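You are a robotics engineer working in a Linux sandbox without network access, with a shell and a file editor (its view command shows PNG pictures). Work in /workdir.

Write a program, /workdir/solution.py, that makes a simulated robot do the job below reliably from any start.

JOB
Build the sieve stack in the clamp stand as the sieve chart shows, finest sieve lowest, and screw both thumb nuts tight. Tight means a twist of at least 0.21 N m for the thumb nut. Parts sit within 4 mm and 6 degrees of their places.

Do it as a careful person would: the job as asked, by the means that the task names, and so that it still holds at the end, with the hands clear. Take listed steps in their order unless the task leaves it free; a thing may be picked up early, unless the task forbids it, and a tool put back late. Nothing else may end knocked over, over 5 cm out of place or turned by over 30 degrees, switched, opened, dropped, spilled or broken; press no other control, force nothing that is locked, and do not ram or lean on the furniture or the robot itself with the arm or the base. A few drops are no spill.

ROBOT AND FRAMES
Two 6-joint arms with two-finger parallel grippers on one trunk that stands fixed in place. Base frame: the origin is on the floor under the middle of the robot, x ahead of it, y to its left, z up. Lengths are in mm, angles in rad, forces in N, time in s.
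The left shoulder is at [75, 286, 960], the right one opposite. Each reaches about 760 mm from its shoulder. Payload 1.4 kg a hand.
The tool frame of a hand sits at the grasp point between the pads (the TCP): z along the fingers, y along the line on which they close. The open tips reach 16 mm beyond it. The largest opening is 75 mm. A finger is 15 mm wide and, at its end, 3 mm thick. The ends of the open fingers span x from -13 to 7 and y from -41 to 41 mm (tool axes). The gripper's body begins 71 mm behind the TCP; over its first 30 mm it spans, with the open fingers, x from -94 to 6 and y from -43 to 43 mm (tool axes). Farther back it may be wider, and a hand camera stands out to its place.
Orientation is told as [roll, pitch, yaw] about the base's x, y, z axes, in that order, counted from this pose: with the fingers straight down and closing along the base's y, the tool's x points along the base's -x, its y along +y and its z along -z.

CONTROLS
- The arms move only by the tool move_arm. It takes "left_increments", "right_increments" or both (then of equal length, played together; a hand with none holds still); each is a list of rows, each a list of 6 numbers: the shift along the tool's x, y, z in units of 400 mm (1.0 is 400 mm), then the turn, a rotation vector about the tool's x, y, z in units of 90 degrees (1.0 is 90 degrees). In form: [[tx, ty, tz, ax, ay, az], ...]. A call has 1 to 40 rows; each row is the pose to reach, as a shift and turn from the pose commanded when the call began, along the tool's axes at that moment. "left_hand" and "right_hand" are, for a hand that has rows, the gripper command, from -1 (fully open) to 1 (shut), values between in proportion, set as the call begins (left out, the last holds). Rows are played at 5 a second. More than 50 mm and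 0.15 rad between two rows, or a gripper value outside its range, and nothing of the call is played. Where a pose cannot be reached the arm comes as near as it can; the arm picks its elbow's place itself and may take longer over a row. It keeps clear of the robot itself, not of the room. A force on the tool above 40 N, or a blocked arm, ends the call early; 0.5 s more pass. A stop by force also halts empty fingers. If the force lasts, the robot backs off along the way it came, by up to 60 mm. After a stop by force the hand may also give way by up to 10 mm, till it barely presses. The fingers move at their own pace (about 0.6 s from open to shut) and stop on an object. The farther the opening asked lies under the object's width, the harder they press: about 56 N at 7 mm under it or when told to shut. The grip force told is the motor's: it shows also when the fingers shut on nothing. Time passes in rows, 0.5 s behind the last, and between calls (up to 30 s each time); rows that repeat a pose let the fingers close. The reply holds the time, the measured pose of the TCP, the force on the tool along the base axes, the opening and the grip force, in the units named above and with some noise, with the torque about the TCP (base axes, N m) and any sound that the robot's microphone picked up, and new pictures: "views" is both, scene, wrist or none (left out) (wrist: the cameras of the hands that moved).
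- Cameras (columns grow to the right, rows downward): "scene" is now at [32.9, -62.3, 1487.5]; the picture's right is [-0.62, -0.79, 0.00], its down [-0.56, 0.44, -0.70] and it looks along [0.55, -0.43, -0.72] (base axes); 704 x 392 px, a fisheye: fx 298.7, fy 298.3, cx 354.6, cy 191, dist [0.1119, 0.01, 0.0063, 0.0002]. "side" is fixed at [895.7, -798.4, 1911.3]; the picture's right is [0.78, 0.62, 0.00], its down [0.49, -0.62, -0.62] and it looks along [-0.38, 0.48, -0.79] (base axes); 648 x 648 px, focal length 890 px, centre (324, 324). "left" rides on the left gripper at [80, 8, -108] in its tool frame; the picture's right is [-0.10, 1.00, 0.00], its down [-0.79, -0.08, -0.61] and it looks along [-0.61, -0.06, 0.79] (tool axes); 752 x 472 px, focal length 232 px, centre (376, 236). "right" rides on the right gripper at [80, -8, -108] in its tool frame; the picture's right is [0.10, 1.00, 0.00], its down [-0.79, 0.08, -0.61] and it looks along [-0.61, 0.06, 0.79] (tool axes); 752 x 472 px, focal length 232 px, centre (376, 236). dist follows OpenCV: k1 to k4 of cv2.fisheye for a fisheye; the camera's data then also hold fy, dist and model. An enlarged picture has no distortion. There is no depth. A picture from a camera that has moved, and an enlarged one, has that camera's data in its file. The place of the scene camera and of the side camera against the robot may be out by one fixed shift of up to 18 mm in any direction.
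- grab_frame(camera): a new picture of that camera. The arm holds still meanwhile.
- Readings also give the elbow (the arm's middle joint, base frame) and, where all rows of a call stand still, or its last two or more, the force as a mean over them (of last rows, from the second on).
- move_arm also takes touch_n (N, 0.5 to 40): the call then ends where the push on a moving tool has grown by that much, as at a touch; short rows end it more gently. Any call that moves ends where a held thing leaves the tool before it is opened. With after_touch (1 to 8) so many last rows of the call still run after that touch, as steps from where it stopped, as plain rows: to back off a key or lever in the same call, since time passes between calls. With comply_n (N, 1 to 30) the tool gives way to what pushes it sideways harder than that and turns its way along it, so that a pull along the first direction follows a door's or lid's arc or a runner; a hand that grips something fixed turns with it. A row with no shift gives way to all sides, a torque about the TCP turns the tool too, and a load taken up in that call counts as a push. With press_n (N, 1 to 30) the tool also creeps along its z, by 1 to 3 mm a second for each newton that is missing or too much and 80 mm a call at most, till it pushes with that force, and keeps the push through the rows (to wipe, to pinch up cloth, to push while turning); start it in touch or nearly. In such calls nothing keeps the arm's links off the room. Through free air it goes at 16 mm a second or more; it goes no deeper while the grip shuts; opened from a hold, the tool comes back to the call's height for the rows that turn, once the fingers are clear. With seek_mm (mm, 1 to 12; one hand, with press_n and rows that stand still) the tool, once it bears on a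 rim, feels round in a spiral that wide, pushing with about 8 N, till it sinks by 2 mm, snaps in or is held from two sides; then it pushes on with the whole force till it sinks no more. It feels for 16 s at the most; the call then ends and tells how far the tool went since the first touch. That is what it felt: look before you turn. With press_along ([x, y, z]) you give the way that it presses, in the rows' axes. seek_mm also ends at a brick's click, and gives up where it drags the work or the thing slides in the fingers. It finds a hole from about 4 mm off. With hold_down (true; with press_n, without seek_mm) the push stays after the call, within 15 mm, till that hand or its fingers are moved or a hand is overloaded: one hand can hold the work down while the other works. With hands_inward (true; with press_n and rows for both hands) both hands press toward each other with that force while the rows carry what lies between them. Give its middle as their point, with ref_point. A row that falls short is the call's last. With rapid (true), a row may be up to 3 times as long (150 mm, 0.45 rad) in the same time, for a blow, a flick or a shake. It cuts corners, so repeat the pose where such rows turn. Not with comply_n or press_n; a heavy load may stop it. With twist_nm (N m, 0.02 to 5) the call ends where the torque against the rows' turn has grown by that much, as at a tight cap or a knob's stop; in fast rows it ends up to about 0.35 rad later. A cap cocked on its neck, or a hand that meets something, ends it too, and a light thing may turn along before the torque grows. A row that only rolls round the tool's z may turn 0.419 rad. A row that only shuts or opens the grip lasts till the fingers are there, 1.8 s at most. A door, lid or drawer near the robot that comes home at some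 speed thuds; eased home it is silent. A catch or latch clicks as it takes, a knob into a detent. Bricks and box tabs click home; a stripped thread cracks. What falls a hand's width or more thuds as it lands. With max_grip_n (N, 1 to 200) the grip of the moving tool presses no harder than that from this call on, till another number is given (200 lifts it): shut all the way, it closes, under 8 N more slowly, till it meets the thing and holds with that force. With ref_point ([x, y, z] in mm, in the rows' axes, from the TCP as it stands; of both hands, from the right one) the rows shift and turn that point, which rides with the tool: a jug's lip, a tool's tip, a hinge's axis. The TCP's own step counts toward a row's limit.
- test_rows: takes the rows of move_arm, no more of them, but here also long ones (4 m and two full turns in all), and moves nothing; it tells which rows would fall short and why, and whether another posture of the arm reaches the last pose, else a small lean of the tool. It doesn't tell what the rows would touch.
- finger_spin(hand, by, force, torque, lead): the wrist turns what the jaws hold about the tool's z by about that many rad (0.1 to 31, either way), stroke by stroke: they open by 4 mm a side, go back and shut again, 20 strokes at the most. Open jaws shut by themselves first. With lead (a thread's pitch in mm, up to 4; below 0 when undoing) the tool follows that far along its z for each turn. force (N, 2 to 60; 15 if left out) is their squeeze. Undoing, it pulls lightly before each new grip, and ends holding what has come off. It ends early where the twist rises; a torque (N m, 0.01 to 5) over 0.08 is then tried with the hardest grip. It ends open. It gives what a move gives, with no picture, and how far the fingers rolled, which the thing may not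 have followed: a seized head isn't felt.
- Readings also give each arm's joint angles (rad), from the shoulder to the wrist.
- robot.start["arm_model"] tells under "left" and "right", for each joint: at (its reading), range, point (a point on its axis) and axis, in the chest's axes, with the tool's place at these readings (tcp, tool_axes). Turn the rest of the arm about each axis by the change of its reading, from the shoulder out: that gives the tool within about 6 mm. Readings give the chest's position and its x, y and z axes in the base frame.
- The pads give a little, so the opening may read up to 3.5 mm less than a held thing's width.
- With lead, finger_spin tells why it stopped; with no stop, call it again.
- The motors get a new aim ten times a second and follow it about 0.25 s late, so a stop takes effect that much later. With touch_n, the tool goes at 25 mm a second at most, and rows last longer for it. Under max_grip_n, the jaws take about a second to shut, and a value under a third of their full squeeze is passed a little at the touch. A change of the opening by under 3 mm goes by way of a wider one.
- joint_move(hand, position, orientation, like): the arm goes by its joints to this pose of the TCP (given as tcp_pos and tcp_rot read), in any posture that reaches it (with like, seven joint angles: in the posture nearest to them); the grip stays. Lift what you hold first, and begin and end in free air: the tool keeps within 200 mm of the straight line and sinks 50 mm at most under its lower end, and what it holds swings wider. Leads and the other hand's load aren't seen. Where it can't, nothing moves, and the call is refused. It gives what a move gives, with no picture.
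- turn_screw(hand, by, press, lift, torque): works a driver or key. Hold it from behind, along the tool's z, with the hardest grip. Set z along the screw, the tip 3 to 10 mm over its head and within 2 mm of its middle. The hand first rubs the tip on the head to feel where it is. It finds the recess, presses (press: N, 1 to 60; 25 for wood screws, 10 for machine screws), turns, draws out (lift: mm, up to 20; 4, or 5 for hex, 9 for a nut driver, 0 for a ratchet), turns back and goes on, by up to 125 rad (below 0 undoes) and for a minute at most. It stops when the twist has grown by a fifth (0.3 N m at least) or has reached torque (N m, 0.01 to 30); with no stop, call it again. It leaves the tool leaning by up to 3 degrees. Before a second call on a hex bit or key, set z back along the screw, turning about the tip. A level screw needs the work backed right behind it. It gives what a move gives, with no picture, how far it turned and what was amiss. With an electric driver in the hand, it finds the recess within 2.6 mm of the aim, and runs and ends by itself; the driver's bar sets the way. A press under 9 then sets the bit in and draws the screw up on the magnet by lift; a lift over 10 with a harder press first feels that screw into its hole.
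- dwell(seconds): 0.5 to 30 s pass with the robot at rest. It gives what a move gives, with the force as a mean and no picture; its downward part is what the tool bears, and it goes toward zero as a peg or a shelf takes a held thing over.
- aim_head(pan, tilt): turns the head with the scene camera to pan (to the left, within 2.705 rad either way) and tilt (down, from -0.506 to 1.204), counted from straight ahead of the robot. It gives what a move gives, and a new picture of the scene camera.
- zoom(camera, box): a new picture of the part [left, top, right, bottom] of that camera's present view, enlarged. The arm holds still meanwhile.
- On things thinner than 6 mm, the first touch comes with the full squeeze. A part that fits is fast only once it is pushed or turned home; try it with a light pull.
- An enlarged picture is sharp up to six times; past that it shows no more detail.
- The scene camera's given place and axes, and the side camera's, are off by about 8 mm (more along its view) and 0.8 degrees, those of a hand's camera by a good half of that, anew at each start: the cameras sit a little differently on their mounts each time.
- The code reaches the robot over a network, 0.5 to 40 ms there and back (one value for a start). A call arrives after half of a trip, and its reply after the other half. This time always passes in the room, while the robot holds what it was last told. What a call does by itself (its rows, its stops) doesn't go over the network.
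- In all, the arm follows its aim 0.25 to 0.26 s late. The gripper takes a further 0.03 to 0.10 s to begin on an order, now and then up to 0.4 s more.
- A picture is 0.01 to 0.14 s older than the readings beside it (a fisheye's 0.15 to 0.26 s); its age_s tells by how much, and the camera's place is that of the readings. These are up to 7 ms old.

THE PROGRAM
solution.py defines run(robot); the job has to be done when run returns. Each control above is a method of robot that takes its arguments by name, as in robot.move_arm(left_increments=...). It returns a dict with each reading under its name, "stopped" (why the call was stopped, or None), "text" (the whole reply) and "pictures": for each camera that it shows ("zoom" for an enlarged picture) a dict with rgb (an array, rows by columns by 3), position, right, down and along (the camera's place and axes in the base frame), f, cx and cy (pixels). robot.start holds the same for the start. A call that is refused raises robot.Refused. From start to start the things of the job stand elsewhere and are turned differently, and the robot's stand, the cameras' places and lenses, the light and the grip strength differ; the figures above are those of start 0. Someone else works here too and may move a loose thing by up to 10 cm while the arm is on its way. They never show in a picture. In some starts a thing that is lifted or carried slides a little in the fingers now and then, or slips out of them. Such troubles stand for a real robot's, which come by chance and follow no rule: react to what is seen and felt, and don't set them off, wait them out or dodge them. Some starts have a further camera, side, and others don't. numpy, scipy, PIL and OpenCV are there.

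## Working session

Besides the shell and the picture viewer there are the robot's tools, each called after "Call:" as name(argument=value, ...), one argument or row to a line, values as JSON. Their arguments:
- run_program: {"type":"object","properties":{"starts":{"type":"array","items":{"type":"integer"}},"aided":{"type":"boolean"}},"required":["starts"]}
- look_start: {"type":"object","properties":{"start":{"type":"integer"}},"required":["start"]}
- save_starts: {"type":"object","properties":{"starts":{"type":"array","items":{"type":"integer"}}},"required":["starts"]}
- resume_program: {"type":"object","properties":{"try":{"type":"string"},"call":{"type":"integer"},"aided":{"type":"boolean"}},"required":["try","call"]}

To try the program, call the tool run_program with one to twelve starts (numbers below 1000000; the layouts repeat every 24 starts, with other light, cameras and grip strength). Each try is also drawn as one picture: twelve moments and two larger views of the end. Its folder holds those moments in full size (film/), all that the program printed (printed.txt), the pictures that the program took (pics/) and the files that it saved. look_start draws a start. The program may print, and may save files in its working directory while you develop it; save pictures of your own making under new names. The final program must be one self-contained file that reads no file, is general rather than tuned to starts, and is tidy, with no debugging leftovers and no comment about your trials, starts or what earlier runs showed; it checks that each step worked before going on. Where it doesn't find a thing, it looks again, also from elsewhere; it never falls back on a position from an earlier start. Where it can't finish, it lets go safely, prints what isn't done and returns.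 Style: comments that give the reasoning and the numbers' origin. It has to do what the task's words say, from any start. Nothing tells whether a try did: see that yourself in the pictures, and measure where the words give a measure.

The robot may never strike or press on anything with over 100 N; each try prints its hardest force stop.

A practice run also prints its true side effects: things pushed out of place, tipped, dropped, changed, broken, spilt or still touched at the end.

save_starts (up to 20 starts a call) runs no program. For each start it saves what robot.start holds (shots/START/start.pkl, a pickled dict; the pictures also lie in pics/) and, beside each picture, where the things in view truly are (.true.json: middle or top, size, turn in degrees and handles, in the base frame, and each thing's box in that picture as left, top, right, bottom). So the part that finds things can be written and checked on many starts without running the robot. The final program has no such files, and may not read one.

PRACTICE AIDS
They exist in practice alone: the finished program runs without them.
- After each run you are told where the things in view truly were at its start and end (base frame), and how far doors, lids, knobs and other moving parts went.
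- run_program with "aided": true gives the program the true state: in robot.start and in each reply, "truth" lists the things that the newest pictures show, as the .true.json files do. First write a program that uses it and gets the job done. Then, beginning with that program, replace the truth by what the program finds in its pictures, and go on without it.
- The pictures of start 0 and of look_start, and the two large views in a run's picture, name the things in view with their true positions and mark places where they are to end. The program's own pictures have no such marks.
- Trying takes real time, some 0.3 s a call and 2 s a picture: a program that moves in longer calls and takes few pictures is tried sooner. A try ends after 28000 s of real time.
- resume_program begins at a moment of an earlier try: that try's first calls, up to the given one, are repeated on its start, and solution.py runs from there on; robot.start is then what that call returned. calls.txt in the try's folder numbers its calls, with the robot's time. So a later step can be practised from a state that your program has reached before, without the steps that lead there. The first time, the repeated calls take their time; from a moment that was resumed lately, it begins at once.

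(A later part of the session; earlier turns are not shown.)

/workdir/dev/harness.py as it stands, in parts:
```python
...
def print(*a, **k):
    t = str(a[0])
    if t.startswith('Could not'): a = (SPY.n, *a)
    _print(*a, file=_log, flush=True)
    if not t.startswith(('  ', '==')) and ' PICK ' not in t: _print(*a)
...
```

Call:
resume_program(
  try="057_start282",
  call=1,
  aided=true,
)

```text
start 282: the program ran to its end; ended at 231 s after 81 calls; force stops 0; side effects: none; picture: runs/058_start282/film.png
truly, at the start (base frame, mm): sieve pan middle [562.0, 47.0, 790.0], turned -84.0 degrees; test sieve middle [435.0, 47.0, 790.0], turned -99.0 degrees; test sieve middle [575.0, -328.0, 790.0], turned -91.0 degrees; test sieve middle [569.0, 129.0, 790.0], turned -87.0 degrees; test sieve middle [431.0, -70.0, 790.0], turned -121.0 degrees; test sieve middle [566.0, -240.0, 790.0], turned -99.0 degrees; test sieve middle [415.0, 127.0, 790.0], turned -89.0 degrees; sieve lid middle [451.0, -424.0, 786.0], turned 93.0 degrees; clamp bar middle [440.0, -226.0, 781.0], turned 176.0 degrees; spacer sleeve middle [502.0, -350.0, 783.0], turned -127.0 degrees; spacer sleeve middle [502.0, -113.0, 783.0], turned 83.0 degrees; thumb nut middle [403.0, -344.0, 782.0], turned 81.0 degrees; thumb nut middle [497.0, 37.0, 782.0], turned 92.0 degrees; clamp stand middle [565.0, -90.0, 898.0], turned -90.0 degrees; sieve chart middle [682.0, -198.0, 803.0], turned -91.0 degrees
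truly, at the end (base frame, mm): sieve pan middle [565.0, -90.0, 804.0], turned -67.0 degrees; test sieve middle [435.0, 47.0, 790.0], turned -99.0 degrees; test sieve middle [575.0, -328.0, 790.0], turned -91.0 degrees; test sieve middle [569.0, 129.0, 790.0], turned -87.0 degrees; test sieve middle [431.0, -70.0, 790.0], turned -121.0 degrees; test sieve middle [566.0, -240.0, 790.0], turned -99.0 degrees; test sieve middle [415.0, 127.0, 790.0], turned -89.0 degrees; sieve lid middle [451.0, -424.0, 786.0], turned 93.0 degrees; clamp bar middle [440.0, -226.0, 781.0], turned 176.0 degrees; spacer sleeve middle [502.0, -350.0, 783.0], turned -127.0 degrees; spacer sleeve middle [502.0, -113.0, 783.0], turned 83.0 degrees; thumb nut middle [403.0, -344.0, 782.0], turned 81.0 degrees; thumb nut middle [497.0, 37.0, 782.0], turned 92.0 degrees
truly, parts that move: low spot switch turns from -18 (shut) to 18 (open) degrees: 18 at the start, 18 to 18 on the way, 18 at the end
find the parts True 24
27 Could not fit the pan: the pan has been moved to where the planned grip does not fit.
fit the pan True 79
calls 81 t 231.2 wall 360 {'grab_frame': (2, 1), 'move_arm': (39, 150), 'aim_head': (2, 5), 'zoom': (38, 68)}
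```

```bash
cd /workdir; cp sol_058.py solution.py; python3 -m py_compile solution.py; md5sum solution.py
```

```text
43e7c648b1cc0b03cdb7b7aca897c9b1  solution.py
```

```bash
cd /workdir; cmp solution.py <(cat src/*.py) && echo clean-build; grep -n -i "SPY\|truth\|open(\|pickle\|harness\|/workdir" solution.py; awk 'length>120' solution.py | wc -l; diff sol_055.py solution.py | grep -c '^>'; python3 -c "import solution; print(solution.run)"
```

```text
clean-build
387:    spread (along and about its own x, y and z) is how far the truth may lie from guess."""
0
6
<function run at 0x7f1a25403600>
```

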